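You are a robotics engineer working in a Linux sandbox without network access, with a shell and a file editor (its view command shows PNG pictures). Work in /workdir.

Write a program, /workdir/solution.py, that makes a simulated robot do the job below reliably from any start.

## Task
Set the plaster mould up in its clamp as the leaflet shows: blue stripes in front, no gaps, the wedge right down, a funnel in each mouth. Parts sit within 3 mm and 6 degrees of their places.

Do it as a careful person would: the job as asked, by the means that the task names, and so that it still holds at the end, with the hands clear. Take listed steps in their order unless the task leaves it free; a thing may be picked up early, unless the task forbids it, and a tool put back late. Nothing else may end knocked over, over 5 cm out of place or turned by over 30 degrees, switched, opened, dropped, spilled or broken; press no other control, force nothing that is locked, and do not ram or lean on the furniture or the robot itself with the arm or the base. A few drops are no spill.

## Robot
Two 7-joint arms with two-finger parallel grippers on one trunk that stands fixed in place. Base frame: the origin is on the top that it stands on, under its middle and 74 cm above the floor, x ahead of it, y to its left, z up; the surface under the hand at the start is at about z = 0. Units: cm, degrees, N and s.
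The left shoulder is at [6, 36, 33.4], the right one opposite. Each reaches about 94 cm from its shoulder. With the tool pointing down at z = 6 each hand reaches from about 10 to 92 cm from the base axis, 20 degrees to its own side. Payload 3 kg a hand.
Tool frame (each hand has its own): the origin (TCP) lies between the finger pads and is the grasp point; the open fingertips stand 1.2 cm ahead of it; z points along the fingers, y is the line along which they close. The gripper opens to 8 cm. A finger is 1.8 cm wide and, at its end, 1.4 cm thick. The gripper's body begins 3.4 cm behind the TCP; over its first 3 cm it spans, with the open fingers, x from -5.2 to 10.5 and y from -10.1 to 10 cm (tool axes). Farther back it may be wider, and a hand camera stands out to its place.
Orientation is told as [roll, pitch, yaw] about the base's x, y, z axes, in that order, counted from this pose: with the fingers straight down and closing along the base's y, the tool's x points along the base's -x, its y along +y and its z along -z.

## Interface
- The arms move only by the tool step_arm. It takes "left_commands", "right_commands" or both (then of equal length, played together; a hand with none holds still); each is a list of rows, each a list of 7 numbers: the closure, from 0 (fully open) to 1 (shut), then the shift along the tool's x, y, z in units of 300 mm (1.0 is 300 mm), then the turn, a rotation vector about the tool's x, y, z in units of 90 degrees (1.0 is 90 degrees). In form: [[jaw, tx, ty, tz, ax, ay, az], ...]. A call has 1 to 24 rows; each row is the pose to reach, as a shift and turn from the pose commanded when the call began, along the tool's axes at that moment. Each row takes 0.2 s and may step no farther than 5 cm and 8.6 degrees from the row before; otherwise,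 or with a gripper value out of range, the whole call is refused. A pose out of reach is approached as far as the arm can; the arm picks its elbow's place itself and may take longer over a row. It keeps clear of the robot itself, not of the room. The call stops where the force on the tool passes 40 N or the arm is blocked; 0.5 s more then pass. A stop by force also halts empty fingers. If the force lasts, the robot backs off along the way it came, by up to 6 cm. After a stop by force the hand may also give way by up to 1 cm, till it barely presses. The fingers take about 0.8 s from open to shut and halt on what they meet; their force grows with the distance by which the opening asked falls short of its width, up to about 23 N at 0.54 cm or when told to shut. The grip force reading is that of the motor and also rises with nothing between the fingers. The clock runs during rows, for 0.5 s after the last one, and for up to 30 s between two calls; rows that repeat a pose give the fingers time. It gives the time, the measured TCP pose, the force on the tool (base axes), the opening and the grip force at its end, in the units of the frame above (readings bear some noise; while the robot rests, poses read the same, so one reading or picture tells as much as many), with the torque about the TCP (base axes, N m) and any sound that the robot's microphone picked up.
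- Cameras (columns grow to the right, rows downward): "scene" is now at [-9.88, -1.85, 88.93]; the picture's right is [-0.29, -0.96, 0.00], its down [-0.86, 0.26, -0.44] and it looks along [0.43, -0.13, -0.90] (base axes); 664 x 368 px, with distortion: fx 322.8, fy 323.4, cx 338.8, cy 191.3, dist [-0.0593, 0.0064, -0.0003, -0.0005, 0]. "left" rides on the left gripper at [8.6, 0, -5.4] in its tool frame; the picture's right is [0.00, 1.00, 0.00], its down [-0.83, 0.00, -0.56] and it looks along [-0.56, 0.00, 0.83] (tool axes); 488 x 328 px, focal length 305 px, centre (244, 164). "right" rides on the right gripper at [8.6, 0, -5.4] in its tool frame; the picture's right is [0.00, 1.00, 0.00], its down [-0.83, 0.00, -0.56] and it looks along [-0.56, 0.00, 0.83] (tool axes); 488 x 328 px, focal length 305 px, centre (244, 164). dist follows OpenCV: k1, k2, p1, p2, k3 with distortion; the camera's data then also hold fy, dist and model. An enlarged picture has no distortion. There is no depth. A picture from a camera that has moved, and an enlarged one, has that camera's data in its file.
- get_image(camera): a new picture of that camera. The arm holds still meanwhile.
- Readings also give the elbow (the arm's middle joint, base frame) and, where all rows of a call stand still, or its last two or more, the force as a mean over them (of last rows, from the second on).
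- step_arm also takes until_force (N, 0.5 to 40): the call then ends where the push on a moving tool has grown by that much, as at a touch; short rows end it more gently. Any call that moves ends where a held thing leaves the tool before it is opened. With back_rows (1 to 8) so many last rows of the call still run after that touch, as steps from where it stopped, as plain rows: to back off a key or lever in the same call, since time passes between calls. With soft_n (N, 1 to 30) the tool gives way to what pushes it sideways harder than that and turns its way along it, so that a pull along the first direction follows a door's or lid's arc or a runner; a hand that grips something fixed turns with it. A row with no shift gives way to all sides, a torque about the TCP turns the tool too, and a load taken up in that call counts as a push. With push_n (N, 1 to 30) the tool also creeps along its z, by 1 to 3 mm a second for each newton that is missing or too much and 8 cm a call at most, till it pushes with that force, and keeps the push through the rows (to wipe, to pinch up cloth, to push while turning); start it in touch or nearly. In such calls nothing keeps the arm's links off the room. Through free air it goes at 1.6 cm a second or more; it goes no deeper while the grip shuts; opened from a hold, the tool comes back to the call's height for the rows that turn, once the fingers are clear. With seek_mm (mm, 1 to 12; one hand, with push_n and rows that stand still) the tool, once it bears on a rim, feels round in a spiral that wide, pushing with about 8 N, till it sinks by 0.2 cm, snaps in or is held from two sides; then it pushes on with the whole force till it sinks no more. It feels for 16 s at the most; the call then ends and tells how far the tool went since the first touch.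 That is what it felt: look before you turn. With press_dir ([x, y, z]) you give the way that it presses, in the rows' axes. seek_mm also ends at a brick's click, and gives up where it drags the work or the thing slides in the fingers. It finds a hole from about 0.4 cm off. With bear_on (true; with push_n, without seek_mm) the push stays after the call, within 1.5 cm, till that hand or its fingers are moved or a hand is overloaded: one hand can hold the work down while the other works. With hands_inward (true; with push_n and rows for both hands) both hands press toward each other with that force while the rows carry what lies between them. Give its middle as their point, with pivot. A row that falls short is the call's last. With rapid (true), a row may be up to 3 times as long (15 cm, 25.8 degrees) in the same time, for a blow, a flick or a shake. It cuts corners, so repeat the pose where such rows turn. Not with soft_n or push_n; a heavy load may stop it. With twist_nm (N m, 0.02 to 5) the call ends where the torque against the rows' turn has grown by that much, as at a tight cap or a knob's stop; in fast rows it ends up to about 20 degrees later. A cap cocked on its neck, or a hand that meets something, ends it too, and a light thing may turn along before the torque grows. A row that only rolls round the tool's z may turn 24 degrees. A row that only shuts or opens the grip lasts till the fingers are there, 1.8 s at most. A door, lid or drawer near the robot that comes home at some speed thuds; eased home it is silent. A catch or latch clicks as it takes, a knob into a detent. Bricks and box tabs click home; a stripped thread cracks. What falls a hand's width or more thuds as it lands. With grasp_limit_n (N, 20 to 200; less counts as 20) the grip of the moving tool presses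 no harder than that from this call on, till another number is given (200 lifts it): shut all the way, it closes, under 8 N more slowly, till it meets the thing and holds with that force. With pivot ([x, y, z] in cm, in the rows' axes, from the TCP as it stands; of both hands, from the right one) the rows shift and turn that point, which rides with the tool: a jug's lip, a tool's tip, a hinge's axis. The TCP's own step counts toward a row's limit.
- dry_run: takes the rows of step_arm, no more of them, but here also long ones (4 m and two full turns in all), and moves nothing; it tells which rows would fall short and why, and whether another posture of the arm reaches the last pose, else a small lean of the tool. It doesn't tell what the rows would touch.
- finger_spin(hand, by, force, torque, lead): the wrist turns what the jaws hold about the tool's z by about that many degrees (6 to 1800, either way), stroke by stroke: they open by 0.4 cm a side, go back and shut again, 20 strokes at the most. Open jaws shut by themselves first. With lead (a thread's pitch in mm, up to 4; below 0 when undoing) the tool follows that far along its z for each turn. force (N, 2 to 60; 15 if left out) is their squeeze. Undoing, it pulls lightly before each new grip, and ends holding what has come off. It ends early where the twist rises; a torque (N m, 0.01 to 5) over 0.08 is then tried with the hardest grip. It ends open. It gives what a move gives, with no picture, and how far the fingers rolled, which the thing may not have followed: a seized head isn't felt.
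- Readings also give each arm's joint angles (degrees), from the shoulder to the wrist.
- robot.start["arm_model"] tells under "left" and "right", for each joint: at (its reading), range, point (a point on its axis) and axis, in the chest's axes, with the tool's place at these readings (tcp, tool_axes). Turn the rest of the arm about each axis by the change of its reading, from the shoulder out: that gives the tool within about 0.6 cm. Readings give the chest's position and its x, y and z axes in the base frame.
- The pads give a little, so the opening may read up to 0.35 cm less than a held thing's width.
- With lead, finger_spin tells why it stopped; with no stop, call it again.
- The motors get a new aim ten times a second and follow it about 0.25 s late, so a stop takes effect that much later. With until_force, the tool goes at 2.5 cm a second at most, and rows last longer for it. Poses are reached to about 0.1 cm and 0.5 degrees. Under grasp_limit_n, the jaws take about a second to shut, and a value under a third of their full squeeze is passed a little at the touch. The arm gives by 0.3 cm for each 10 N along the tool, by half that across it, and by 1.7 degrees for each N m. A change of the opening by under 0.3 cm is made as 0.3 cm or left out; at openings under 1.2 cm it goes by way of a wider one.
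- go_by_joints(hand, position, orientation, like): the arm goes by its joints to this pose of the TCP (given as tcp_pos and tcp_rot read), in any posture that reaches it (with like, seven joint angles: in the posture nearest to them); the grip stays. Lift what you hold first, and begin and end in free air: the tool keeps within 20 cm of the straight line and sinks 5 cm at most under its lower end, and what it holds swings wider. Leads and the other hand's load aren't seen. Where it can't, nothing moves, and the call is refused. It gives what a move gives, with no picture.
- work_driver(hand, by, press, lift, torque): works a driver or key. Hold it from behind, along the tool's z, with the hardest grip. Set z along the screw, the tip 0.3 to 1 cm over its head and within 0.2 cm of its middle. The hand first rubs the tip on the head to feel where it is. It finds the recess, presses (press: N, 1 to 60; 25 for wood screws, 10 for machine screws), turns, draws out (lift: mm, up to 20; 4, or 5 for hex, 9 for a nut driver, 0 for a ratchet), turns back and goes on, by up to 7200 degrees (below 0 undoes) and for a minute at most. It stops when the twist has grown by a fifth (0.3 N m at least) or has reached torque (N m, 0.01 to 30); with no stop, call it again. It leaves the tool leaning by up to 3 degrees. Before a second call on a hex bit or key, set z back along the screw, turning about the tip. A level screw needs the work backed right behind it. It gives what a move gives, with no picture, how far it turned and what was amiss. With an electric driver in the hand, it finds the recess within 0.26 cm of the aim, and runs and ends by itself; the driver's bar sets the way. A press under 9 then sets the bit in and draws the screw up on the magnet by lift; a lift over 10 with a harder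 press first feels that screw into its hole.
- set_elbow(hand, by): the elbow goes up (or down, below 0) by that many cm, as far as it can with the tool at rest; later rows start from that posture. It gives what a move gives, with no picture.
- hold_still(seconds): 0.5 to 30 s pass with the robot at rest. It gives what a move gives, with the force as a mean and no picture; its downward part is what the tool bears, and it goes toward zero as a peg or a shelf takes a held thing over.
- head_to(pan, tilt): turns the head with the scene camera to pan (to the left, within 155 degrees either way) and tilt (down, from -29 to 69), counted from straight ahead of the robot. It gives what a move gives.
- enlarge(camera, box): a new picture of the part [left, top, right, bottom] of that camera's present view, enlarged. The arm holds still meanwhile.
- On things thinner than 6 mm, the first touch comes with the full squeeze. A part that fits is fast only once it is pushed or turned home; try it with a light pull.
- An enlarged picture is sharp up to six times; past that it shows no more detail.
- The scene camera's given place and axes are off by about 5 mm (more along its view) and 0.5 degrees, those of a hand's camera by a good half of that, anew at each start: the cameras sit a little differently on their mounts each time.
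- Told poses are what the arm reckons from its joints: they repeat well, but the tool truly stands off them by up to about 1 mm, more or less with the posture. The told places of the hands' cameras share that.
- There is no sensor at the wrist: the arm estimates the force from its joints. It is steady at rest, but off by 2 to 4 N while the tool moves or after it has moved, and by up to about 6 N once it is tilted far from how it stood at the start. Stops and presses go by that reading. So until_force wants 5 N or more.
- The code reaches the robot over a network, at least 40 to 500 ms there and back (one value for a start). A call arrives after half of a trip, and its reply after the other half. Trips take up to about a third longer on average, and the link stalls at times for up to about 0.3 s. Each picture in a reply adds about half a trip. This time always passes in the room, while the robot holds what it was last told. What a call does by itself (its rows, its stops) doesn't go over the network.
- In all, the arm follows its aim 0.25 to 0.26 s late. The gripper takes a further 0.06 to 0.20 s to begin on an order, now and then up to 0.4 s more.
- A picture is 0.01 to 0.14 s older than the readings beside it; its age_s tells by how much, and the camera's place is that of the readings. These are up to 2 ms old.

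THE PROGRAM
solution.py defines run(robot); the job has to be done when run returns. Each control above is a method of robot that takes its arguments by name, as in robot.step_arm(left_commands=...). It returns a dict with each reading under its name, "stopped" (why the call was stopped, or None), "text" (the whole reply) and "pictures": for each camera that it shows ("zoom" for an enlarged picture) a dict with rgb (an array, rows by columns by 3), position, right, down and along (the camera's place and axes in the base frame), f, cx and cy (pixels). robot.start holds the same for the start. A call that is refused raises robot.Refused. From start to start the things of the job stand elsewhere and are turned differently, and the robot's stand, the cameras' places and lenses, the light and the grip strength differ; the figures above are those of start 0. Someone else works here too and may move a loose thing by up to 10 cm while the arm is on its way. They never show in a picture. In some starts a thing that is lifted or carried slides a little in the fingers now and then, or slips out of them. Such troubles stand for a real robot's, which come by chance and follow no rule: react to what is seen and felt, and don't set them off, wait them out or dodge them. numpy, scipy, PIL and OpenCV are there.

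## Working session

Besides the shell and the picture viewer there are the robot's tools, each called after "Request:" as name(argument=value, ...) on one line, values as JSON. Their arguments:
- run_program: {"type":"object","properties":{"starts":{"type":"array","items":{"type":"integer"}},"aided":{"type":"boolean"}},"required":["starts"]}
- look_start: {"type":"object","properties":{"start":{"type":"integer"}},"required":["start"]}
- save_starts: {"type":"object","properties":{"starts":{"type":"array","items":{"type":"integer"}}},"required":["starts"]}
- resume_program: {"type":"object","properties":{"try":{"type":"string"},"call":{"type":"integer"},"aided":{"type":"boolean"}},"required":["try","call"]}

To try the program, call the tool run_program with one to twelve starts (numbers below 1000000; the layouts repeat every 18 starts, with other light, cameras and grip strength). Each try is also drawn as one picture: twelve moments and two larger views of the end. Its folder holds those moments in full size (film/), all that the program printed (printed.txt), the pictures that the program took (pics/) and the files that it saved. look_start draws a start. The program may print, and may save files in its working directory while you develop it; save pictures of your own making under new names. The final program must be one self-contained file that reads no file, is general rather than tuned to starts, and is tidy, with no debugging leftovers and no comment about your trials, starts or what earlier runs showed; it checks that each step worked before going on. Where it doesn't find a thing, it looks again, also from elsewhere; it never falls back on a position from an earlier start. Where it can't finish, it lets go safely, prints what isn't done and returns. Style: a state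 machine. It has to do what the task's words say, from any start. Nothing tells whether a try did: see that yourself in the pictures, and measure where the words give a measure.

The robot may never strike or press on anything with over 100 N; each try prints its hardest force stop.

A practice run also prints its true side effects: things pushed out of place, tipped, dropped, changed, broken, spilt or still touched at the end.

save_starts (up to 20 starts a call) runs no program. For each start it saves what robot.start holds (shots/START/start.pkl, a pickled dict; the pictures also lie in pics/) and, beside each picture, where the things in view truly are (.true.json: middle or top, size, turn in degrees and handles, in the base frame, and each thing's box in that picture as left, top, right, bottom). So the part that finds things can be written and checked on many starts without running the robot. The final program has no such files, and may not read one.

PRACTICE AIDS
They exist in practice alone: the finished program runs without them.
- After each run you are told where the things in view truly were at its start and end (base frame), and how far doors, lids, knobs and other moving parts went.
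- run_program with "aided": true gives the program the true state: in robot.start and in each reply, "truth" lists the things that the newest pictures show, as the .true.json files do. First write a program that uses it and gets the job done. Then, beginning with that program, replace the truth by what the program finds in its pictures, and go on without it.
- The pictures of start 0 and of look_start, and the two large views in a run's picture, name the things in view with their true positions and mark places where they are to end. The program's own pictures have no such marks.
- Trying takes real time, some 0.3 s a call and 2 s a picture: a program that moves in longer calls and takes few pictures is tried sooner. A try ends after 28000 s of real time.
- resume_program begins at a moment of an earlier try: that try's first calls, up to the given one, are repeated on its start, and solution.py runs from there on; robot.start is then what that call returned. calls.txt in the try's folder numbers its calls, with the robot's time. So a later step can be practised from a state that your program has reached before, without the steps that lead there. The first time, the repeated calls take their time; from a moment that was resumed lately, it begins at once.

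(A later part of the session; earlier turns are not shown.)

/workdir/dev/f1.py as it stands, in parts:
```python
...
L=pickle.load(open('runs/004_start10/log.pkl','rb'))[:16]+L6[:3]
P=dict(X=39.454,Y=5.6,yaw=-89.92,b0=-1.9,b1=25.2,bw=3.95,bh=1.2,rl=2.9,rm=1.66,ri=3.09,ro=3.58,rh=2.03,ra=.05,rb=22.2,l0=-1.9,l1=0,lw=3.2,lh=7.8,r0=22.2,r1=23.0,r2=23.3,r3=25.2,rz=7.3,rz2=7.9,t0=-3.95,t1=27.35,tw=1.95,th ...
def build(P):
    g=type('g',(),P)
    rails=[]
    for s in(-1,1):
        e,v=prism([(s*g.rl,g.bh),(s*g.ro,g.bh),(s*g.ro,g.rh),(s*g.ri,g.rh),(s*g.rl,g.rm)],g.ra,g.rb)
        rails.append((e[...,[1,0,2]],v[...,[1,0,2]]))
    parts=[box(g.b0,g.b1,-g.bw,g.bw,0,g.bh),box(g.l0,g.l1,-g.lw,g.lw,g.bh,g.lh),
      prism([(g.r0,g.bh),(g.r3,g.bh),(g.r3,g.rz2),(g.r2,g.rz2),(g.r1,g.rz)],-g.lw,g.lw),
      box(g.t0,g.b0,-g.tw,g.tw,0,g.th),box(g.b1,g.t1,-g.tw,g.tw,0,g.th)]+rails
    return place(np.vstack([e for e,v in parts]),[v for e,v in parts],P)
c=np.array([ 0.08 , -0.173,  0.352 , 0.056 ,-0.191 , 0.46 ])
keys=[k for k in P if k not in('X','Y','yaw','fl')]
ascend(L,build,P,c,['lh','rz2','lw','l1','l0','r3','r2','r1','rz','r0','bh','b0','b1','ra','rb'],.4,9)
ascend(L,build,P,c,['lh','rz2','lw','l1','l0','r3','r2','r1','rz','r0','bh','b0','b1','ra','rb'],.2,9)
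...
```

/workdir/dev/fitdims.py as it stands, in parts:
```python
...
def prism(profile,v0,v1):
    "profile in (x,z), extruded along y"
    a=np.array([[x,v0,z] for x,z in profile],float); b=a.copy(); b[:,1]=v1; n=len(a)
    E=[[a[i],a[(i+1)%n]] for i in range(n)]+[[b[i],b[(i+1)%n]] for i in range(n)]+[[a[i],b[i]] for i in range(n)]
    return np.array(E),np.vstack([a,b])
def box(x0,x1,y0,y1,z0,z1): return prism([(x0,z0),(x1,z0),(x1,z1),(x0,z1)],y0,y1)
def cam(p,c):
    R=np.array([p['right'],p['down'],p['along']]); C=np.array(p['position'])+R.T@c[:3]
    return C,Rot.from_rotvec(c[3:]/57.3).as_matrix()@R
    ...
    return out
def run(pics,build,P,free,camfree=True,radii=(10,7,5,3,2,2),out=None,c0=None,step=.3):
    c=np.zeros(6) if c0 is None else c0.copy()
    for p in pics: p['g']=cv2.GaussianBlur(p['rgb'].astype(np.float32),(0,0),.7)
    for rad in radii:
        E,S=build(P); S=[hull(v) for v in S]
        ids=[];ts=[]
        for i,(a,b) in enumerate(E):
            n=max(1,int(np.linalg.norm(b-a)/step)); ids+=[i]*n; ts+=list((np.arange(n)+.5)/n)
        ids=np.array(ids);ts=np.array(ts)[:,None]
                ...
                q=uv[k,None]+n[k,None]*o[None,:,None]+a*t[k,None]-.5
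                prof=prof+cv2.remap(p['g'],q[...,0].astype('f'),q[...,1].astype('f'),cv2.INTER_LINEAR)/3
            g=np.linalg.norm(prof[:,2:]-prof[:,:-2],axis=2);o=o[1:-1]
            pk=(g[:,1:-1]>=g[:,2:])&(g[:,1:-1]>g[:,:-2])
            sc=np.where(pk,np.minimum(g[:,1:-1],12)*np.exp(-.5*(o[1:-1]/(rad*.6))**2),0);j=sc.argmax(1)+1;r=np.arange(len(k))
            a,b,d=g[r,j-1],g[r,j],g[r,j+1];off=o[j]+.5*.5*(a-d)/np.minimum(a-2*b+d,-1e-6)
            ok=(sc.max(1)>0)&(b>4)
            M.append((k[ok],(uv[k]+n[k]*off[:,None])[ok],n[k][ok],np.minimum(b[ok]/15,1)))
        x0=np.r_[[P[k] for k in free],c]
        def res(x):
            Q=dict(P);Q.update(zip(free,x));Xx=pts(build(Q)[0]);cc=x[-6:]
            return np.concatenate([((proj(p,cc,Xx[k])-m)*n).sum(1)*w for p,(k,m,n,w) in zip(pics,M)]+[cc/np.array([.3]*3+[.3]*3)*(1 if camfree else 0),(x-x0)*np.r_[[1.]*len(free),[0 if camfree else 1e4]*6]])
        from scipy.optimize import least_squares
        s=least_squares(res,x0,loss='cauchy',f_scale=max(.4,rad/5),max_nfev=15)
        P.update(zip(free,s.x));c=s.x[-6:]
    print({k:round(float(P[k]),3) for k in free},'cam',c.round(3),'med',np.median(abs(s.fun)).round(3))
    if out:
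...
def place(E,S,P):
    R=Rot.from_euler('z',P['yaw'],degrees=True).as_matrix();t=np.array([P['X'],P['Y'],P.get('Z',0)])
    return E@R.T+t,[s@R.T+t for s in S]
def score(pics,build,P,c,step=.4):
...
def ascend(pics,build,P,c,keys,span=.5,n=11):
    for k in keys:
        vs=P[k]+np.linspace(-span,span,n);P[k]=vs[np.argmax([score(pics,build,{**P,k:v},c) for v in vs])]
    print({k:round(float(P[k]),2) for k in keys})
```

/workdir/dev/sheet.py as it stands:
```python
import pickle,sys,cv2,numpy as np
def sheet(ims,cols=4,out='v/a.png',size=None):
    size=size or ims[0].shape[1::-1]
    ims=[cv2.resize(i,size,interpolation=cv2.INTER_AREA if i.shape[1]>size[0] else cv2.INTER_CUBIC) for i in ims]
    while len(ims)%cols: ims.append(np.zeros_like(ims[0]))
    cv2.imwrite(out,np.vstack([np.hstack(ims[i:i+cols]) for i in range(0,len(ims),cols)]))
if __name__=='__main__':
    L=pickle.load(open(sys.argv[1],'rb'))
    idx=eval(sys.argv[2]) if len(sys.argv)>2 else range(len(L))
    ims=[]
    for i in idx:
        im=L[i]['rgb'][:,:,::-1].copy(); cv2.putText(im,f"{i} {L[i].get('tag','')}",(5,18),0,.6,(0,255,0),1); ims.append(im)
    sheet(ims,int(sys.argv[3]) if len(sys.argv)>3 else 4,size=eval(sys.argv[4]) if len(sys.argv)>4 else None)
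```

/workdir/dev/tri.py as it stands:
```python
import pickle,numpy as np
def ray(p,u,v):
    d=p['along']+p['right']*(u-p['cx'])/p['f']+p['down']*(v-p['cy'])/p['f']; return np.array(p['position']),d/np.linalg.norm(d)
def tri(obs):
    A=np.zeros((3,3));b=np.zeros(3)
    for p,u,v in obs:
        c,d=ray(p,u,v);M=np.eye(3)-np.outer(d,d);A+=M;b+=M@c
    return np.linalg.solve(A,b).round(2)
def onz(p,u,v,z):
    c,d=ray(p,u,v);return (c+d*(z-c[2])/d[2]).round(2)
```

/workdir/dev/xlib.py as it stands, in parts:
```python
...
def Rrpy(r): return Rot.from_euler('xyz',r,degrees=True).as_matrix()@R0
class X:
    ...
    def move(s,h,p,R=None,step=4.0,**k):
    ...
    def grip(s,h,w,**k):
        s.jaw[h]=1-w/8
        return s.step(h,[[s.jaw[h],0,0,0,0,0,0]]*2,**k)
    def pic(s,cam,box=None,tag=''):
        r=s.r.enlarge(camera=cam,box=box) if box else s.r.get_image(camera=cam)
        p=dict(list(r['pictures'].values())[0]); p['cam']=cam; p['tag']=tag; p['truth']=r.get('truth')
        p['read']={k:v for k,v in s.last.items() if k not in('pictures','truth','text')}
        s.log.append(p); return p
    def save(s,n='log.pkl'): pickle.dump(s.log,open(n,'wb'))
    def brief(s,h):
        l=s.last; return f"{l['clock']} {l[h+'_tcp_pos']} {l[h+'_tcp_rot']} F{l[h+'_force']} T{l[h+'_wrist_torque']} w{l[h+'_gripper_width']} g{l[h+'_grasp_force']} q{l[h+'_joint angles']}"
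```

View /workdir/v/a.png

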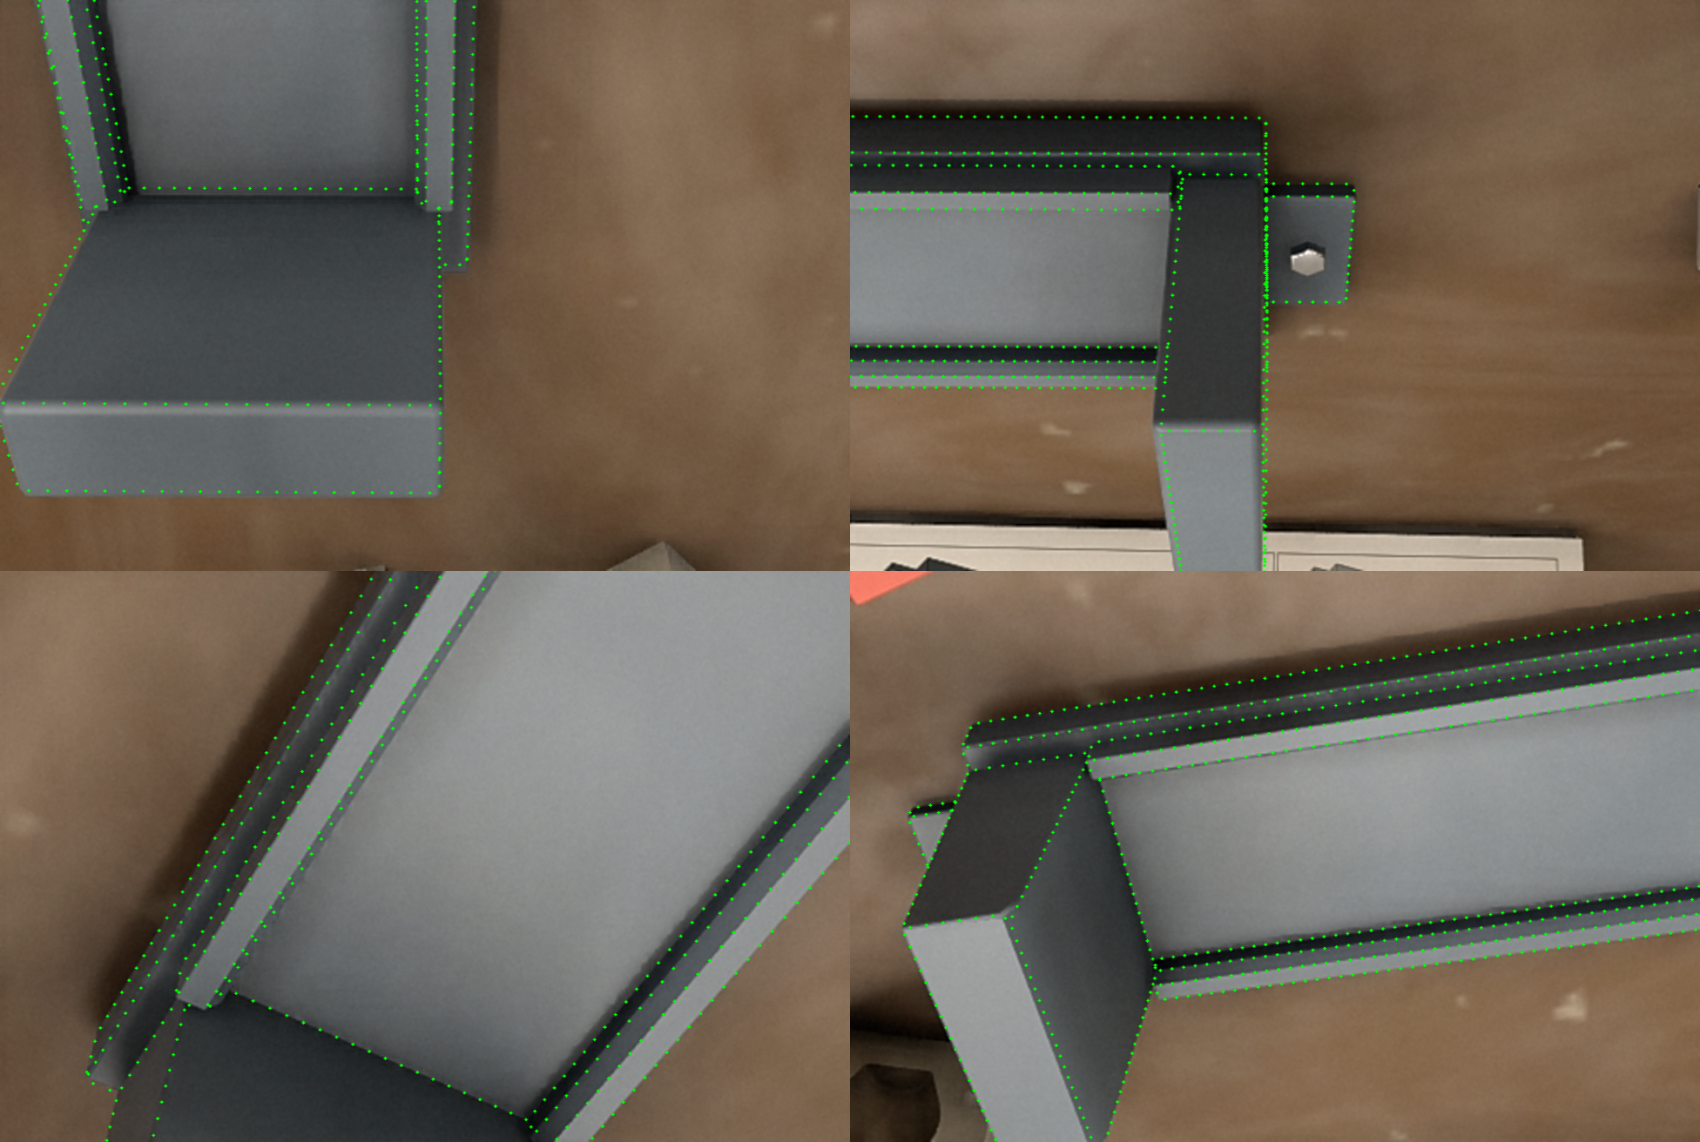

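```bash
cd /workdir; python3 - <<'E'
import re
s=open('dev/fitdims.py').read()
s=s.replace("""    R=np.array([p['right'],p['down'],p['along']]); C=""","""    c=c+p.get('own',0)
    R=np.array([p['right'],p['down'],p['along']]); C=""")
s+='''
def own(pics,build,P,c,radii=(5,3,2)):
    import io,contextlib
    for p in pics:
        with contextlib.redirect_stdout(io.StringIO()):
            q=dict(p); o=q.pop('own',np.zeros(6)); q['own']=c
            _,d=run([q],build,dict(P),[],radii=radii,c0=o,prior=6)
        p['own']=d
'''
s=s.replace("c0=None,step=.3)","c0=None,step=.3,prior=1)").replace("(1 if camfree else 0)","(prior if camfree else 0)").replace("np.r_[[P[k] for k in free],c]","np.r_[[P[k] for k in free],c].astype(float)")
open('dev/fitdims.py','w').write(s)
s=open('dev/f1.py').read()
s=s[:s.index('ascend(L')]+'''
P.update(l1=0,l0=-1.9,lw=3.3,lh=7.7,rz2=7.5,r2=23.15,r1=22.95,rz=7.1,r3=25.15,ra=0,rb=22.2)
for it in range(6):
    own(L,build,P,c,radii=(6,4,3,2) if it<2 else (3,2))
    if it in(1,3): ascend(L,build,P,c,['lh','rz2','lw','l1','l0','r3','r2','r1','rz','r0','bh','b0','b1','ra','rb'],.2,9)
    P,c,ims=run(L,build,P,keys,out=1,radii=(3,2),c0=c,camfree=False)
for p in L: print(p['tag'],p['own'].round(2))
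sheet([ims[i] for i in (6,15,17,18)],2,size=(850,571))
'''
open('dev/f1.py','w').write(s)
E
time python3 dev/f1.py | tail -21
```

```text
{'b0': -1.91, 'b1': 25.178, 'bw': 3.96, 'bh': 1.201, 'rl': 2.891, 'rm': 1.676, 'ri': 3.087, 'ro': 3.58, 'rh': 2.02, 'ra': 0.105, 'rb': 22.22, 'l0': -1.893, 'l1': 0.01, 'lw': 3.331, 'lh': 7.719, 'r0': 22.267, 'r1': 23.134, 'r2': 23.238, 'r3': 25.203, 'rz': 7.467, 'rz2': 7.357, 't0': -4.032, 't1': 27.36, 'tw': 1.942, 'th': 0.457} cam [ 0.08  -0.173  0.352  0.056 -0.191  0.46 ] med 0.209
{'b0': -1.912, 'b1': 25.188, 'bw': 3.96, 'bh': 1.202, 'rl': 2.89, 'rm': 1.675, 'ri': 3.087, 'ro': 3.58, 'rh': 2.019, 'ra': 0.105, 'rb': 22.228, 'l0': -1.892, 'l1': 0.011, 'lw': 3.333, 'lh': 7.72, 'r0': 22.274, 'r1': 23.133, 'r2': 23.252, 'r3': 25.206, 'rz': 7.456, 'rz2': 7.342, 't0': -4.035, 't1': 27.371, 'tw': 1.944, 'th': 0.458} cam [ 0.08  -0.173  0.352  0.056 -0.191  0.46 ] med 0.205
front [ 0.    0.19 -0.09 -0.37  0.21  0.06]
frontz [-0.06  0.    0.01 -0.   -0.   -0.02]
frontz [ 0.16 -0.    0.   -0.01  0.45  0.01]
y45 [-0.24 -0.02  0.01 -0.01 -0.35 -0.06]
y90 [ 0.04  0.36 -0.06 -0.68 -0.   -0.16]
y90near [-0.02  0.13 -0.04 -0.94  0.01 -0.15]
 [-0.    0.03 -0.06 -0.65  0.06 -0.08]
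front2 [-0.    0.15 -0.04 -0.26  0.24  0.03]
y-45 [ 0.23  0.3   0.02 -0.26  0.77  0.39]
y-90 [-0.11  0.04 -0.31  0.1   0.    0.23]
y-90near [-0.06  0.07 -0.21 -0.01  0.    0.25]
 [-0.55 -0.01 -0.12 -0.44 -1.32 -0.62]
rightpost [ 0.23  0.12 -0.2  -0.38  0.   -0.11]
 [ 0.58  0.5  -0.69 -1.22  0.38 -0.18]
leftpost [ 0.03  0.11 -0.17 -0.2   0.01 -0.11]
 [ 0.04 -0.04  0.01  0.1  -0.07 -0.01]
leftend [-0.03  0.01 -0.04 -0.55 -0.   -0.17]
rightend [-0.02  0.03  0.01  0.01  0.    0.09]
rightend2 [-0.09  0.16 -0.01 -0.29 -0.1   0.07]
real	0m25.719s
user	0m32.003s
sys	0m0.300s
```

View /workdir/v/a.png

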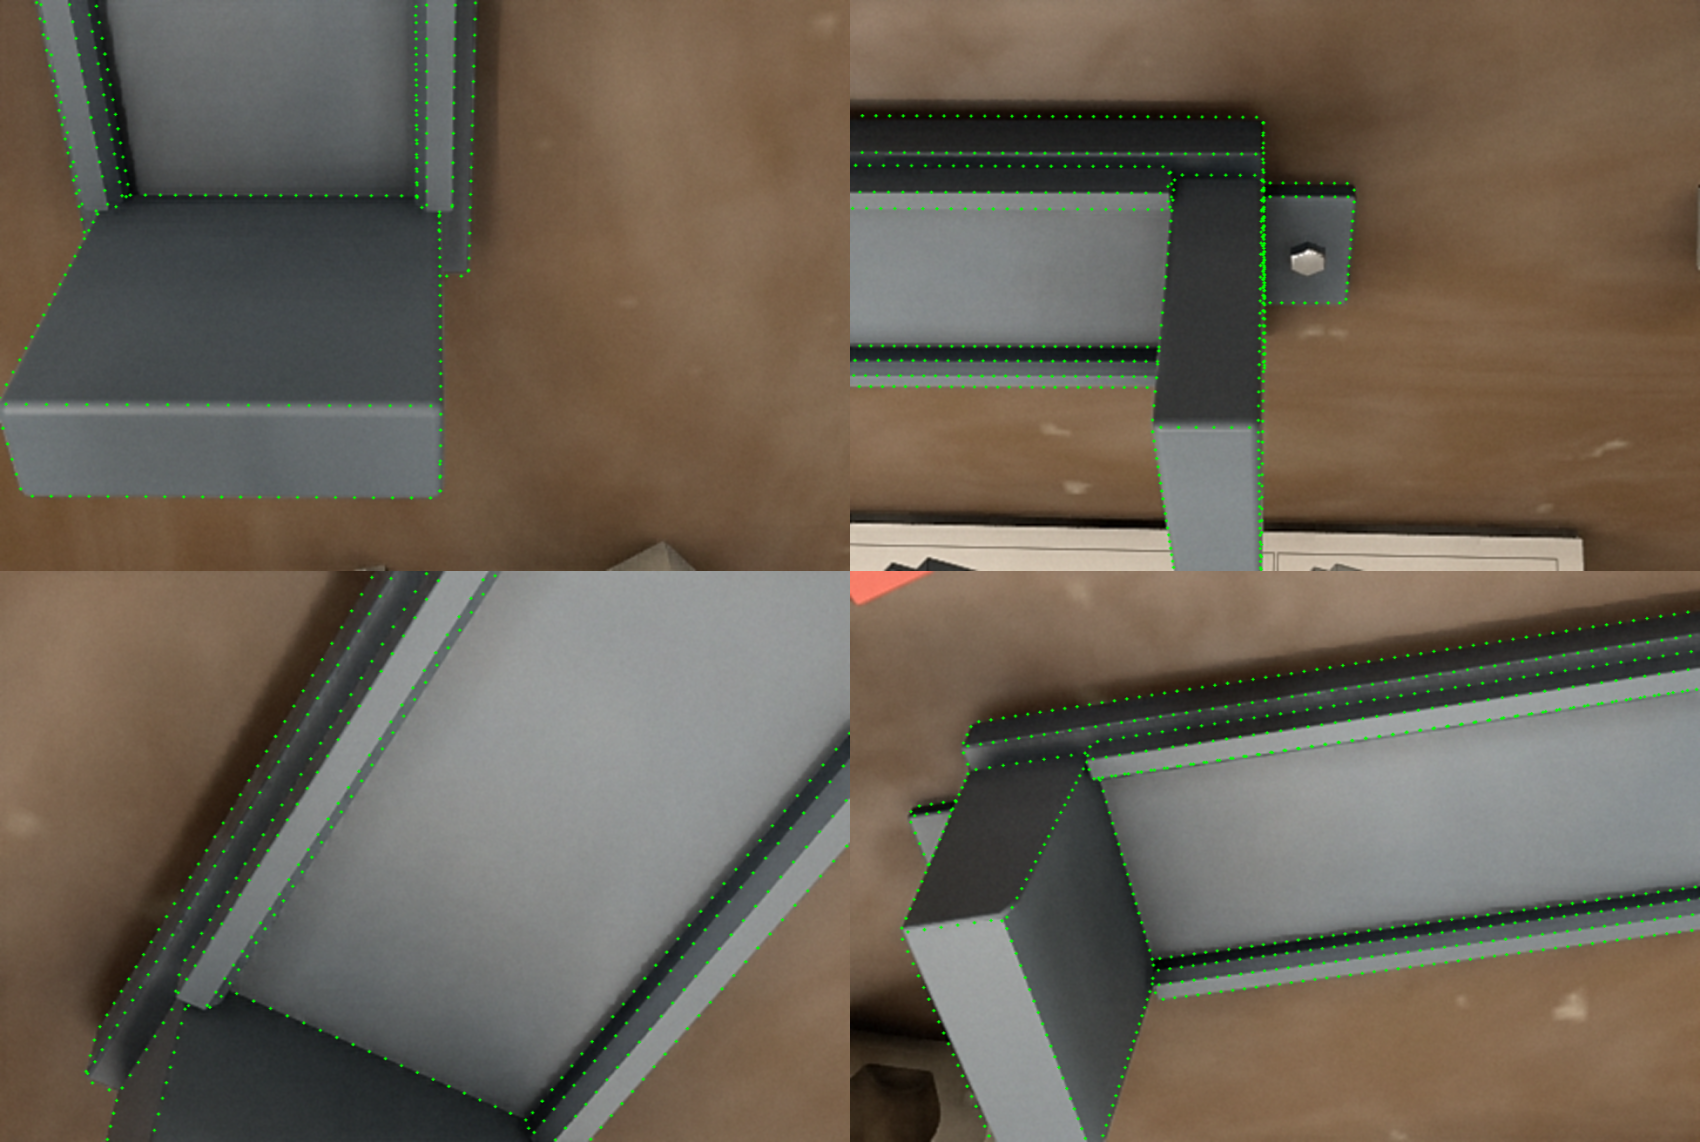

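```bash
cd /workdir; cat dev/xlib.py > solution.py; cat >> solution.py <<'E'
def run(robot):
    x=X(robot); h='right'
    T={}
    for t in robot.start['truth']: T.setdefault(t['name'],[]).append(t)
    x.move('left',[30,55,40])
    x.move(h,[40,-20,35],Rrpy([0,0,0]))
    def view(t,yaw,dist,pitch=0,zoom=2,tag='',h='right'):
        R=Rrpy([0,0,yaw])@Rot.from_euler('y',pitch,degrees=True).as_matrix()
        cam=np.array(t)-dist*R@np.array([-.56,0,.83])
        p=cam-R@np.array([8.6,0,-5.4])
        x.move(h,p,R); a=x.brief(h); x.last=robot.hold_still(seconds=.5); print(tag,a[:50],x.brief(h))
        x.pic(h,[244-244/zoom,164-164/zoom,244+244/zoom,164+164/zoom],tag=tag)
    f=T['slip funnel']; s=np.array(f[2]['centre'])
    one=abs(s[1]+6.7)<.1
    c=[37.5,-3.5,3] if one else [38.5,-3.5,3]
    for yaw in (0,40,90,140,90,20,-30): view(c,yaw,36,zoom=1.3,pitch=8,tag='clamp')
    view(np.array(c)+[0,-11,2],0,27,zoom=3,tag='rpost')
    view(np.array(c)+[0,11,2],0,27,zoom=3,tag='lpost')
    view(s-[0,0,1],60,36,zoom=1.4,tag='stand')
    view(s-[0,0,1],160,36,zoom=1.4,tag='stand')
    view(s-[0,9.5,1],150,30,zoom=3.5,tag='slot')
    view(T['red wedge'][0]['centre'],150,30,zoom=2.5,tag='wedge')
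    x.move(h,[40,-20,35],Rrpy([0,0,60]))
    x.move(h,[30,-55,40],Rrpy([0,0,0]))
    h='left'
    x.move(h,[35,20,32],Rrpy([0,0,0]))
    view(f[0]['centre'],-90,26,zoom=4,tag='funnel',h=h)
    view(f[0]['centre'],-160,26,pitch=-25,zoom=4,tag='funnel',h=h)
    view(f[0]['centre'],-130,26,pitch=25,zoom=4,tag='funnel',h=h)
    for w in(8,5.6,3.5,0):
        x.grip(h,w); x.last=robot.hold_still(seconds=.5); print(x.brief(h)); x.pic(h,tag=f'w{w}')
    x.save()
E
```

```text
(no output)
```

Request:
run_program(starts=[1,16], aided=true)

```text
start 1: the program ran to its end; ended at 77 s after 65 calls; force stops 0; side effects: none; picture: runs/007_start1/film.png
truly, at the start (base frame, cm): keyed mould end middle [15.5, -5.4, 3.9], turned 35.0 degrees; middle mould piece middle [31.7, -32.9, 3.9], turned 130.0 degrees; middle mould piece middle [35.4, 22.2, 3.9], turned 25.0 degrees; middle mould piece middle [40.0, -37.0, 3.9], turned 99.0 degrees; socketed mould end middle [20.2, 26.0, 3.9], turned -2.0 degrees; pressure block middle [50.0, -34.8, 3.5], turned 111.0 degrees; red wedge middle [25.3, -24.0, 0.8], turned -178.0 degrees; slip funnel middle [25.8, 11.7, 2.0], turned 5.0 degrees; slip funnel middle [27.5, -2.1, 2.9], turned -90.0 degrees; slip funnel middle [27.5, -6.7, 2.9], turned -90.0 degrees; slip funnel middle [27.5, -11.3, 2.9], turned -90.0 degrees; leaflet middle [55.8, -4.1, 13.3], turned -85.0 degrees; large fountain dish middle [34.5, 49.5, 1.3], turned -90.0 degrees; middle fountain dish middle [48.5, 54.5, 1.3], turned -90.0 degrees
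truly, at the end (base frame, cm): keyed mould end middle [15.5, -5.4, 3.9], turned 35.0 degrees; middle mould piece middle [31.7, -32.9, 3.9], turned 130.0 degrees; middle mould piece middle [35.4, 22.2, 3.9], turned 25.0 degrees; middle mould piece middle [40.0, -37.0, 3.9], turned 99.0 degrees; socketed mould end middle [20.2, 26.0, 3.9], turned -2.0 degrees; pressure block middle [50.0, -34.8, 3.5], turned 111.0 degrees; red wedge middle [25.3, -24.0, 0.8], turned -178.0 degrees; slip funnel middle [25.8, 11.7, 2.0], turned 5.0 degrees; slip funnel middle [27.5, -2.1, 2.9], turned -90.0 degrees; slip funnel middle [27.5, -6.7, 2.9], turned -90.0 degrees; slip funnel middle [27.5, -11.3, 2.9], turned -90.0 degrees; funnel stand middle [27.5, -6.7, 1.1], turned -90.0 degrees; leaflet middle [55.8, -4.1, 13.3], turned -85.0 degrees; shipping label middle [43.5, -75.8, 7.5], turned -90.0 degrees; clay packet middle [28.0, -69.3, 1.9], turned -86.0 degrees; large fountain dish middle [34.5, 49.5, 1.3], turned -90.0 degrees
0.7 27.4 [30.47, 0.55, 28.84] [0.4, 7.8, -29.9] F[-0.4, -0.6, 0.3] T[-0.01, 0.0, -0.07] w8.0 g0.1 q[20.2, -17.8, 32.5, 141.5, 20.8, 56.3, 69.3]
rpost 29.2 [30.97, -14.51, 22.1] [-0.2, 0.0, 0.1] F[0.0, 30.3 [30.97, -14.5, 22.1] [-0.2, 0.0, 0.1] F[0.0, 0.4, 0.9] T[-0.07, 0.22, 0.03] w8.0 g0.2 q[22.2, -30.8, 21.1, 165.3, 14.9, 44.9, 29.7]
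lpost 32.3 [30.99, 7.55, 22.09] [-0.3, 0.1, -0.1] F[0.7, 33.4 [31.03, 7.49, 22.07] [-0.1, 0.1, -0.1] F[0.8, -1.2, -0.2] T[0.09, -0.05, 0.0] w8.0 g0.0 q[21.8, 1.5, 38.3, 135.1, -1.3, 43.9, 61.1]
stand 35.8 [21.72, -16.71, 26.22] [0.1, -0.5, 60.0] F[0. 36.9 [21.71, -16.71, 26.3] [0.0, -0.3, 59.8] F[0.6, 0.2, 0.3] T[0.01, 0.17, 0.0] w8.0 g0.0 q[32.5, -59.1, 21.1, 173.8, 20.1, 64.6, -24.9]
stand 40.3 [38.33, -10.58, 26.29] [0.2, -0.4, 160.4] F[0 41.4 [38.32, -10.6, 26.31] [0.1, -0.3, 160.1] F[0.2, -0.6, 1.4] T[-0.07, 0.01, -0.07] w8.0 g0.1 q[41.5, -18.1, -3.4, 149.1, -1.1, 49.3, -121.2]
slot 43.0 [34.63, -20.37, 21.4] [0.1, 0.3, 150.4] F[0.7 44.1 [34.63, -20.38, 21.38] [0.1, 0.3, 150.1] F[0.7, -1.0, 0.3] T[0.08, 0.17, -0.1] w8.0 g0.1 q[34.4, -29.0, -6.5, 166.8, -5.1, 42.1, -117.7]
wedge 45.9 [32.45, -28.05, 20.3] [-0.1, -0.3, 150.1] F[1 47.0 [32.46, -28.05, 20.31] [0.0, -0.2, 150.1] F[0.9, -1.1, -0.3] T[0.12, 0.25, -0.01] w8.0 g0.0 q[47.3, -46.4, -39.9, 173.6, -36.2, 51.6, -108.2]
funnel 58.1 [25.81, 17.54, 18.25] [0.0, -0.2, -90.0] F[0. 59.2 [25.82, 17.52, 18.28] [0.0, -0.3, -89.8] F[0.7, 1.0, -0.7] T[-0.21, 0.17, 0.05] w8.0 g0.0 q[0.1, -53.8, 57.6, 173.8, 54.5, 57.3, -83.6]
funnel 61.8 [37.34, 15.86, 14.15] [-0.1, -24.9, -160.2] F 62.9 [37.32, 15.87, 14.11] [-0.1, -24.9, -160.1] F[2.0, 2.2, 1.8] T[-0.34, 0.27, 0.03] w8.0 g0.1 q[-21.0, 0.6, 47.3, 148.9, 22.5, 50.7, -151.2]
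funnel 65.1 [24.87, 10.66, 19.23] [0.0, 25.2, -129.8] F[1 66.2 [24.91, 10.65, 19.22] [-0.1, 24.9, -130.0] F[1.0, 2.7, -1.1] T[-0.32, 0.08, 0.06] w8.0 g0.1 q[0.3, -53.0, 74.6, 162.3, 34.2, 54.3, -93.6]
68.5 [24.91, 10.65, 19.22] [-0.1, 24.9, -130.0] F[0.9, 2.6, -1.1] T[-0.29, 0.1, 0.08] w8.0 g0.0 q[0.3, -53.0, 74.6, 162.3, 34.2, 54.3, -93.6]
70.9 [24.91, 10.65, 19.22] [-0.1, 24.9, -130.0] F[0.9, 2.7, -1.1] T[-0.31, 0.09, 0.07] w5.6 g0.0 q[0.3, -53.0, 74.6, 162.3, 34.2, 54.3, -93.6]
73.6 [24.91, 10.65, 19.22] [-0.1, 24.9, -130.0] F[0.9, 2.7, -1.2] T[-0.3, 0.1, 0.07] w3.5 g0.0 q[0.3, -53.0, 74.6, 162.3, 34.2, 54.3, -93.6]
76.3 [24.91, 10.65, 19.22] [-0.1, 24.9, -130.0] F[1.0, 2.8, -1.1] T[-0.3, 0.1, 0.08] w0.0 g32.3 q[0.3, -53.0, 74.6, 162.3, 34.2, 54.3, -93.6]

start 16: the program ran to its end; ended at 76 s after 65 calls; force stops 0; side effects: none; picture: runs/007_start16/film.png
truly, at the start (base frame, cm): keyed mould end middle [48.9, 21.2, 3.9], turned 131.0 degrees; middle mould piece middle [28.3, -40.7, 3.9], turned -132.0 degrees; middle mould piece middle [24.9, 15.3, 3.9], turned 175.0 degrees; middle mould piece middle [48.4, -27.7, 3.9], turned 56.0 degrees; socketed mould end middle [49.5, 10.9, 3.9], turned -20.0 degrees; pressure block middle [18.0, -13.1, 3.5], turned 30.0 degrees; red wedge middle [21.1, -24.3, 0.8], turned 176.0 degrees; slip funnel middle [23.6, 8.8, 1.4], turned 60.0 degrees; slip funnel middle [26.4, -1.8, 2.9], turned -84.0 degrees; slip funnel middle [26.9, -6.4, 2.9], turned -84.0 degrees; slip funnel middle [27.4, -11.0, 2.9], turned -84.0 degrees; leaflet middle [64.2, -8.8, 13.3], turned -90.0 degrees; middle fountain dish middle [48.5, 54.5, 1.3], turned -90.0 degrees; large fountain dish middle [34.5,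 49.5, 1.3], turned -90.0 degrees
truly, at the end (base frame, cm): keyed mould end middle [48.9, 21.2, 3.9], turned 131.0 degrees; middle mould piece middle [28.3, -40.7, 3.9], turned -132.0 degrees; middle mould piece middle [24.9, 15.3, 3.9], turned 175.0 degrees; middle mould piece middle [48.4, -27.7, 3.9], turned 56.0 degrees; socketed mould end middle [49.5, 10.9, 3.9], turned -20.0 degrees; pressure block middle [18.0, -13.1, 3.5], turned 30.0 degrees; red wedge middle [21.1, -24.3, 0.8], turned 176.0 degrees; slip funnel middle [23.6, 8.8, 1.4], turned 60.0 degrees; slip funnel middle [26.4, -1.8, 2.9], turned -84.0 degrees; slip funnel middle [26.9, -6.4, 2.9], turned -84.0 degrees; slip funnel middle [27.4, -11.0, 2.9], turned -84.0 degrees; funnel stand middle [26.9, -6.4, 1.1], turned -84.0 degrees; clay packet middle [28.0, -69.3, 1.9], turned -86.0 degrees; shipping label middle [43.5, -75.8, 7.5], turned -90.0 degrees; green underglaze pot middle [17.5, -75.3, 2.3], turned -88.0 degrees; label feeder middle [46.1, -75.8, 3.8], turned -90.0 degrees
27.1 [31.54, 0.57, 28.86] [0.0, 8.3, -30.2] F[-1.5, 0.7, -0.8] T[-0.04, -0.19, -0.02] w8.0 g0.1 q[21.7, -15.8, 29.8, 140.1, 19.3, 56.6, 69.5]
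rpost 28.9 [32.03, -14.51, 21.97] [0.2, 0.0, 0.4] F[0.4, 29.9 [32.04, -14.46, 22.0] [0.0, -0.1, 0.1] F[0.5, -0.3, -0.5] T[-0.08, 0.06, -0.04] w8.0 g0.1 q[22.7, -28.5, 19.1, 164.2, 13.0, 43.7, 30.0]
lpost 32.0 [31.95, 7.52, 22.01] [-0.1, 0.0, 0.1] F[-2.0, 33.1 [31.99, 7.48, 22.03] [0.0, -0.1, 0.0] F[-2.0, 0.4, -0.1] T[0.05, -0.08, 0.04] w8.0 g0.0 q[23.9, 2.3, 35.3, 134.3, -2.0, 43.8, 60.6]
stand 35.4 [21.12, -16.41, 26.41] [0.3, -0.3, 60.3] F[0. 36.5 [21.1, -16.41, 26.39] [0.2, -0.1, 60.0] F[0.9, 1.6, -2.6] T[-0.09, 0.07, -0.1] w8.0 g0.1 q[34.0, -59.4, 20.9, 173.8, 20.0, 65.3, -23.6]
stand 39.8 [37.8, -10.37, 26.42] [0.2, 0.1, 160.1] F[-0. 40.9 [37.78, -10.4, 26.41] [0.2, 0.1, 159.8] F[-0.7, 1.0, -0.2] T[-0.2, -0.11, -0.05] w8.0 g0.1 q[42.7, -18.9, -3.8, 149.7, -1.8, 49.3, -119.6]
slot 42.4 [33.97, -20.01, 21.38] [-0.1, 0.0, 150.1] F[- 43.5 [33.97, -20.0, 21.37] [0.0, 0.0, 150.2] F[-0.2, 1.3, 0.6] T[-0.1, 0.02, -0.03] w8.0 g0.1 q[35.8, -29.9, -7.1, 167.4, -5.3, 42.4, -116.6]
wedge 45.6 [29.51, -26.49, 20.52] [-0.1, 0.0, 150.2] F[0 46.7 [29.51, -26.5, 20.53] [0.0, 0.1, 150.2] F[0.2, 2.0, -0.7] T[-0.09, 0.02, -0.09] w8.0 g0.1 q[71.4, -76.3, -62.8, 173.7, -61.6, 79.2, -84.5]
funnel 57.9 [23.69, 14.79, 17.56] [0.0, -0.1, -90.1] F[-0 59.0 [23.7, 14.77, 17.59] [-0.1, -0.2, -89.9] F[0.0, 1.6, -0.3] T[-0.1, 0.13, 0.06] w8.0 g0.0 q[9.8, -46.8, 54.5, 173.7, 50.4, 50.7, -73.6]
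funnel 61.5 [35.06, 12.96, 13.59] [0.1, -24.6, -160.2] F[ 62.6 [35.05, 12.97, 13.57] [0.1, -24.6, -160.1] F[-1.7, 0.6, -0.1] T[-0.18, -0.17, 0.3] w8.0 g0.0 q[-3.5, 0.2, 35.3, 150.5, 26.0, 48.1, -148.9]
funnel 64.7 [22.74, 7.74, 18.68] [0.1, 24.9, -129.7] F[-2 65.8 [22.72, 7.71, 18.65] [0.0, 24.7, -130.0] F[-2.4, 2.4, 1.4] T[-0.26, -0.31, 0.15] w8.0 g0.1 q[4.8, -41.6, 72.1, 160.0, 22.7, 50.8, -79.7]
67.9 [22.72, 7.71, 18.65] [0.0, 24.7, -130.0] F[-2.4, 2.4, 1.4] T[-0.25, -0.3, 0.14] w8.0 g0.0 q[4.8, -41.6, 72.1, 160.0, 22.7, 50.8, -79.7]
70.5 [22.72, 7.7, 18.65] [-0.3, 25.1, -130.1] F[-2.3, 2.4, 2.0] T[-0.18, -0.27, 0.15] w5.6 g0.0 q[4.5, -41.7, 72.4, 159.8, 22.3, 51.1, -79.5]
73.1 [22.71, 7.7, 18.64] [-0.3, 25.1, -130.1] F[-2.4, 2.4, 2.0] T[-0.17, -0.26, 0.13] w3.5 g0.1 q[4.5, -41.7, 72.5, 159.8, 22.3, 51.1, -79.5]
75.9 [22.71, 7.7, 18.64] [-0.3, 25.1, -130.1] F[-2.4, 2.4, 2.1] T[-0.18, -0.25, 0.12] w0.0 g22.3 q[4.5, -41.6, 72.5, 159.8, 22.3, 51.1, -79.5]
```

```bash
cd /workdir; python3 - <<'E'
import sys; sys.path.insert(0,'dev')
from sheet import *
A=pickle.load(open('runs/007_start1/log.pkl','rb'));B=pickle.load(open('runs/007_start16/log.pkl','rb'))
sheet([p['rgb'][:,:,::-1] for p in A[7:8]+A[9:16]+B[13:20]+B[2:3]],4)
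E
```

```text
(no output)
```

View /workdir/v/a.png

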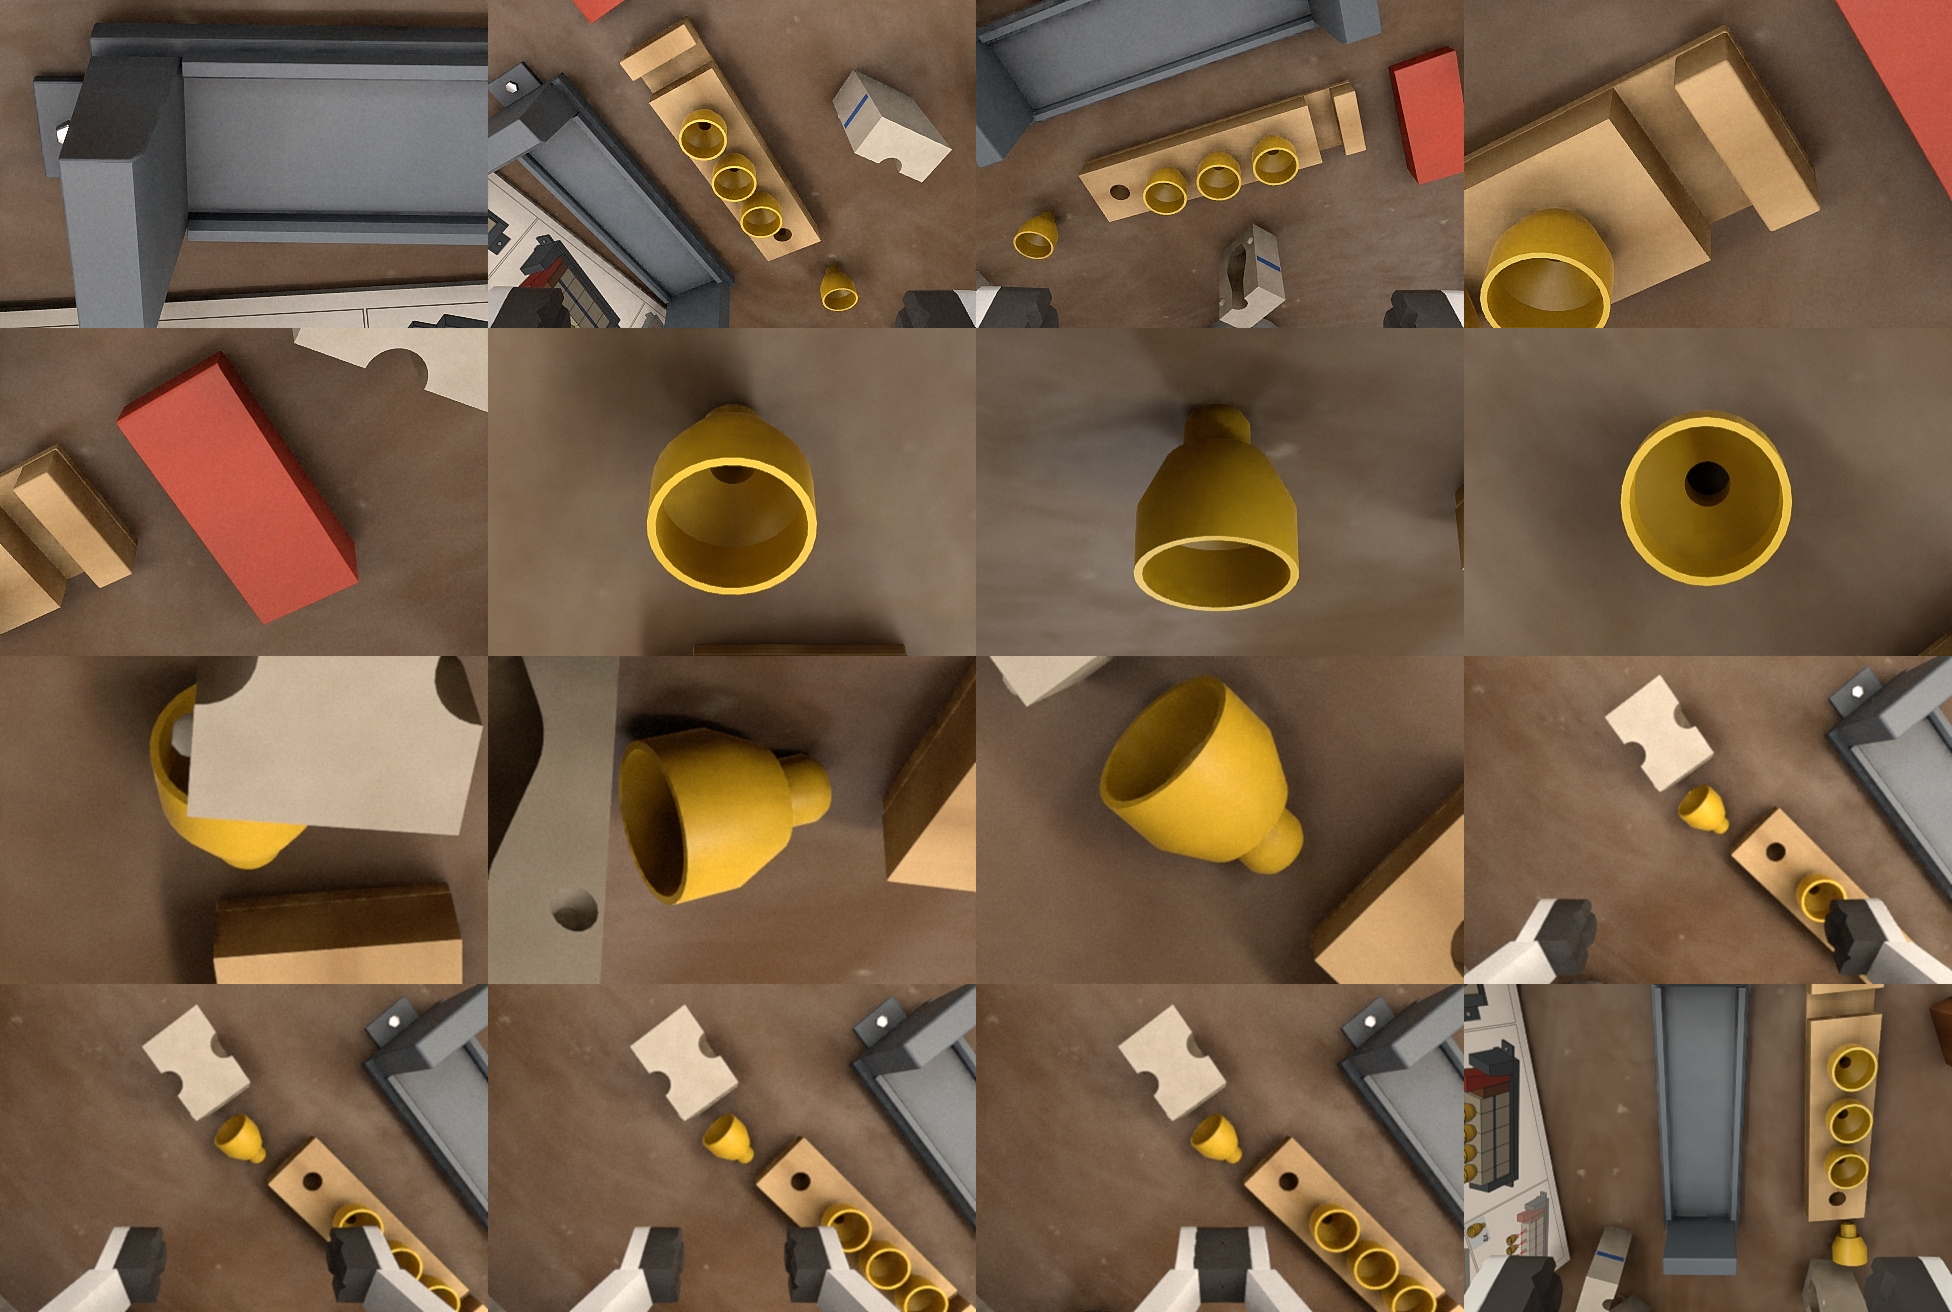

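```bash
cd /workdir; cat > dev/f2.py <<'E'
import sys; sys.path.insert(0,'dev')
from fitdims import *
from sheet import sheet
from tri import *
src=open('dev/f1.py').read()
exec(src[src.index('def build'):src.index('c=np.array([ 0.08')]); cbuild=build
out=[]
for st,(sx,sy,sa),X0 in((1,(27.5,-6.7,-90),None),(16,(26.9,-6.4,-84),None)):
    A=pickle.load(open(f'runs/007_start{st}/log.pkl','rb')); L=A[:13]
    P=dict(X=38,Y=6,yaw=-90,b0=-2,b1=25.3,bw=3.96,bh=1.2,rl=2.9,rm=1.67,ri=3.09,ro=3.58,rh=2.02,ra=0,rb=22.3,l0=-1.95,l1=0,lw=3.33,lh=7.7,r0=22.3,r1=23.05,r2=23.3,r3=25.25,rz=7.2,rz2=7.6,t0=-4.05,t1=27.35,tw=1.95,th=.45)
    c=np.zeros(6)
    best=max(((score(L[:7:2],cbuild,{**P,'X':x,'Y':y,'yaw':a},c,step=1),x,y,a) for x in np.arange(36,39.6,.25) for y in np.arange(4,11,.35) for a in(-90,)))
    print(best); P.update(X=best[1],Y=best[2])
    P.update(sx=sx,sy=sy,sa=sa,s0=-11.75,s1=11.75,s2=8.1,s3=9.9,s4=10.3,sw=2.8,sh=2.2,sb=.5)
    def build(P):
        g=type('g',(),P); E,S=cbuild(P)
        parts=[box(g.s0,g.s1,-g.sw,g.sw,0,g.sb),box(g.s0,g.s2,-g.sw,g.sw,g.sb,g.sh),prism([(g.s3,g.sb),(g.s1,g.sb),(g.s1,g.sh),(g.s4,g.sh)],-g.sw,g.sw)]
        e,s=place(np.vstack([e for e,v in parts]),[v for e,v in parts],dict(X=g.sx,Y=g.sy,yaw=g.sa))
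        return np.vstack([E,e]),S+s
    P,c=run(L,build,P,['X','Y','yaw','sx','sy','sa'],radii=(8,6,4,3))
    ascend(L,build,P,c,['s2','s3','s4'],.6,13)
    ascend(L,build,P,c,['lh','rz2','lw','l1','l0','r3','r2','r1','rz','r0','b0','b1','ra','rb'],.3,7)
    P,c,ims=run(L,build,P,[k for k in P if k not in('Y','s0')],out=1,radii=(3,3,2,2),c0=c)
    out+=[ims[7],ims[11]]
sheet(out,2,size=(850,571))
E
time python3 dev/f2.py
```

```text
(np.float64(3904.4365774937987), np.float64(39.25), np.float64(5.749999999999998), -90)
{'X': 39.333, 'Y': 5.829, 'yaw': -89.864, 'sx': 27.369, 'sy': -6.558, 'sa': -89.873} cam [-0.023 -0.054  0.197  0.083  0.019  0.624] med 0.305
{'s2': 8.1, 's3': 9.6, 's4': 10.1}
{'lh': 7.7, 'rz2': 7.3, 'lw': 3.33, 'l1': 0.0, 'l0': -1.95, 'r3': 25.25, 'r2': 23.3, 'r1': 23.25, 'rz': 7.3, 'r0': 22.3, 'b0': -2.0, 'b1': 25.3, 'ra': 0.1, 'rb': 22.3}
{'X': 39.336, 'yaw': -89.848, 'b0': -1.968, 'b1': 25.305, 'bw': 4.006, 'bh': 1.16, 'rl': 2.86, 'rm': 1.676, 'ri': 3.102, 'ro': 3.597, 'rh': 1.947, 'ra': 0.051, 'rb': 22.305, 'l0': -1.953, 'l1': -0.035, 'lw': 3.356, 'lh': 7.66, 'r0': 22.355, 'r1': 23.315, 'r2': 23.332, 'r3': 25.311, 'rz': 7.201, 'rz2': 7.085, 't0': -4.081, 't1': 27.499, 'tw': 1.976, 'th': 0.405, 'sx': 27.357, 'sy': -6.542, 'sa': -89.794, 's1': 11.772, 's2': 8.143, 's3': 9.704, 's4': 10.169, 'sw': 2.806, 'sh': 2.154, 'sb': 0.498} cam [-0.036 -0.086  0.189  0.082  0.     0.633] med 0.212
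(np.float64(3076.447347750635), np.float64(39.25), np.float64(5.749999999999998), -90)
{'X': 39.482, 'Y': 5.473, 'yaw': -89.998, 'sx': 26.892, 'sy': -6.592, 'sa': -84.042} cam [-0.059  0.144  0.178  0.099  0.435  0.053] med 0.314
{'s2': 8.1, 's3': 10.1, 's4': 10.1}
{'lh': 7.7, 'rz2': 7.3, 'lw': 3.33, 'l1': 0.0, 'l0': -1.95, 'r3': 25.25, 'r2': 23.3, 'r1': 23.25, 'rz': 7.3, 'r0': 22.4, 'b0': -2.0, 'b1': 25.4, 'ra': 0.1, 'rb': 22.3}
{'X': 39.464, 'yaw': -89.897, 'b0': -2.027, 'b1': 25.349, 'bw': 3.991, 'bh': 1.089, 'rl': 2.916, 'rm': 1.587, 'ri': 3.098, 'ro': 3.6, 'rh': 1.947, 'ra': 0.044, 'rb': 22.325, 'l0': -1.979, 'l1': -0.048, 'lw': 3.347, 'lh': 7.605, 'r0': 22.373, 'r1': 23.317, 'r2': 23.19, 'r3': 25.314, 'rz': 7.177, 'rz2': 7.09, 't0': -4.104, 't1': 27.5, 'tw': 1.97, 'th': 0.435, 'sx': 26.868, 'sy': -6.581, 'sa': -83.976, 's1': 11.785, 's2': 8.139, 's3': 10.194, 's4': 10.164, 'sw': 2.813, 'sh': 2.129, 'sb': 0.45} cam [-0.027  0.155  0.175  0.024  0.468  0.137] med 0.237
real	0m34.113s
user	0m48.704s
sys	0m0.224s
```

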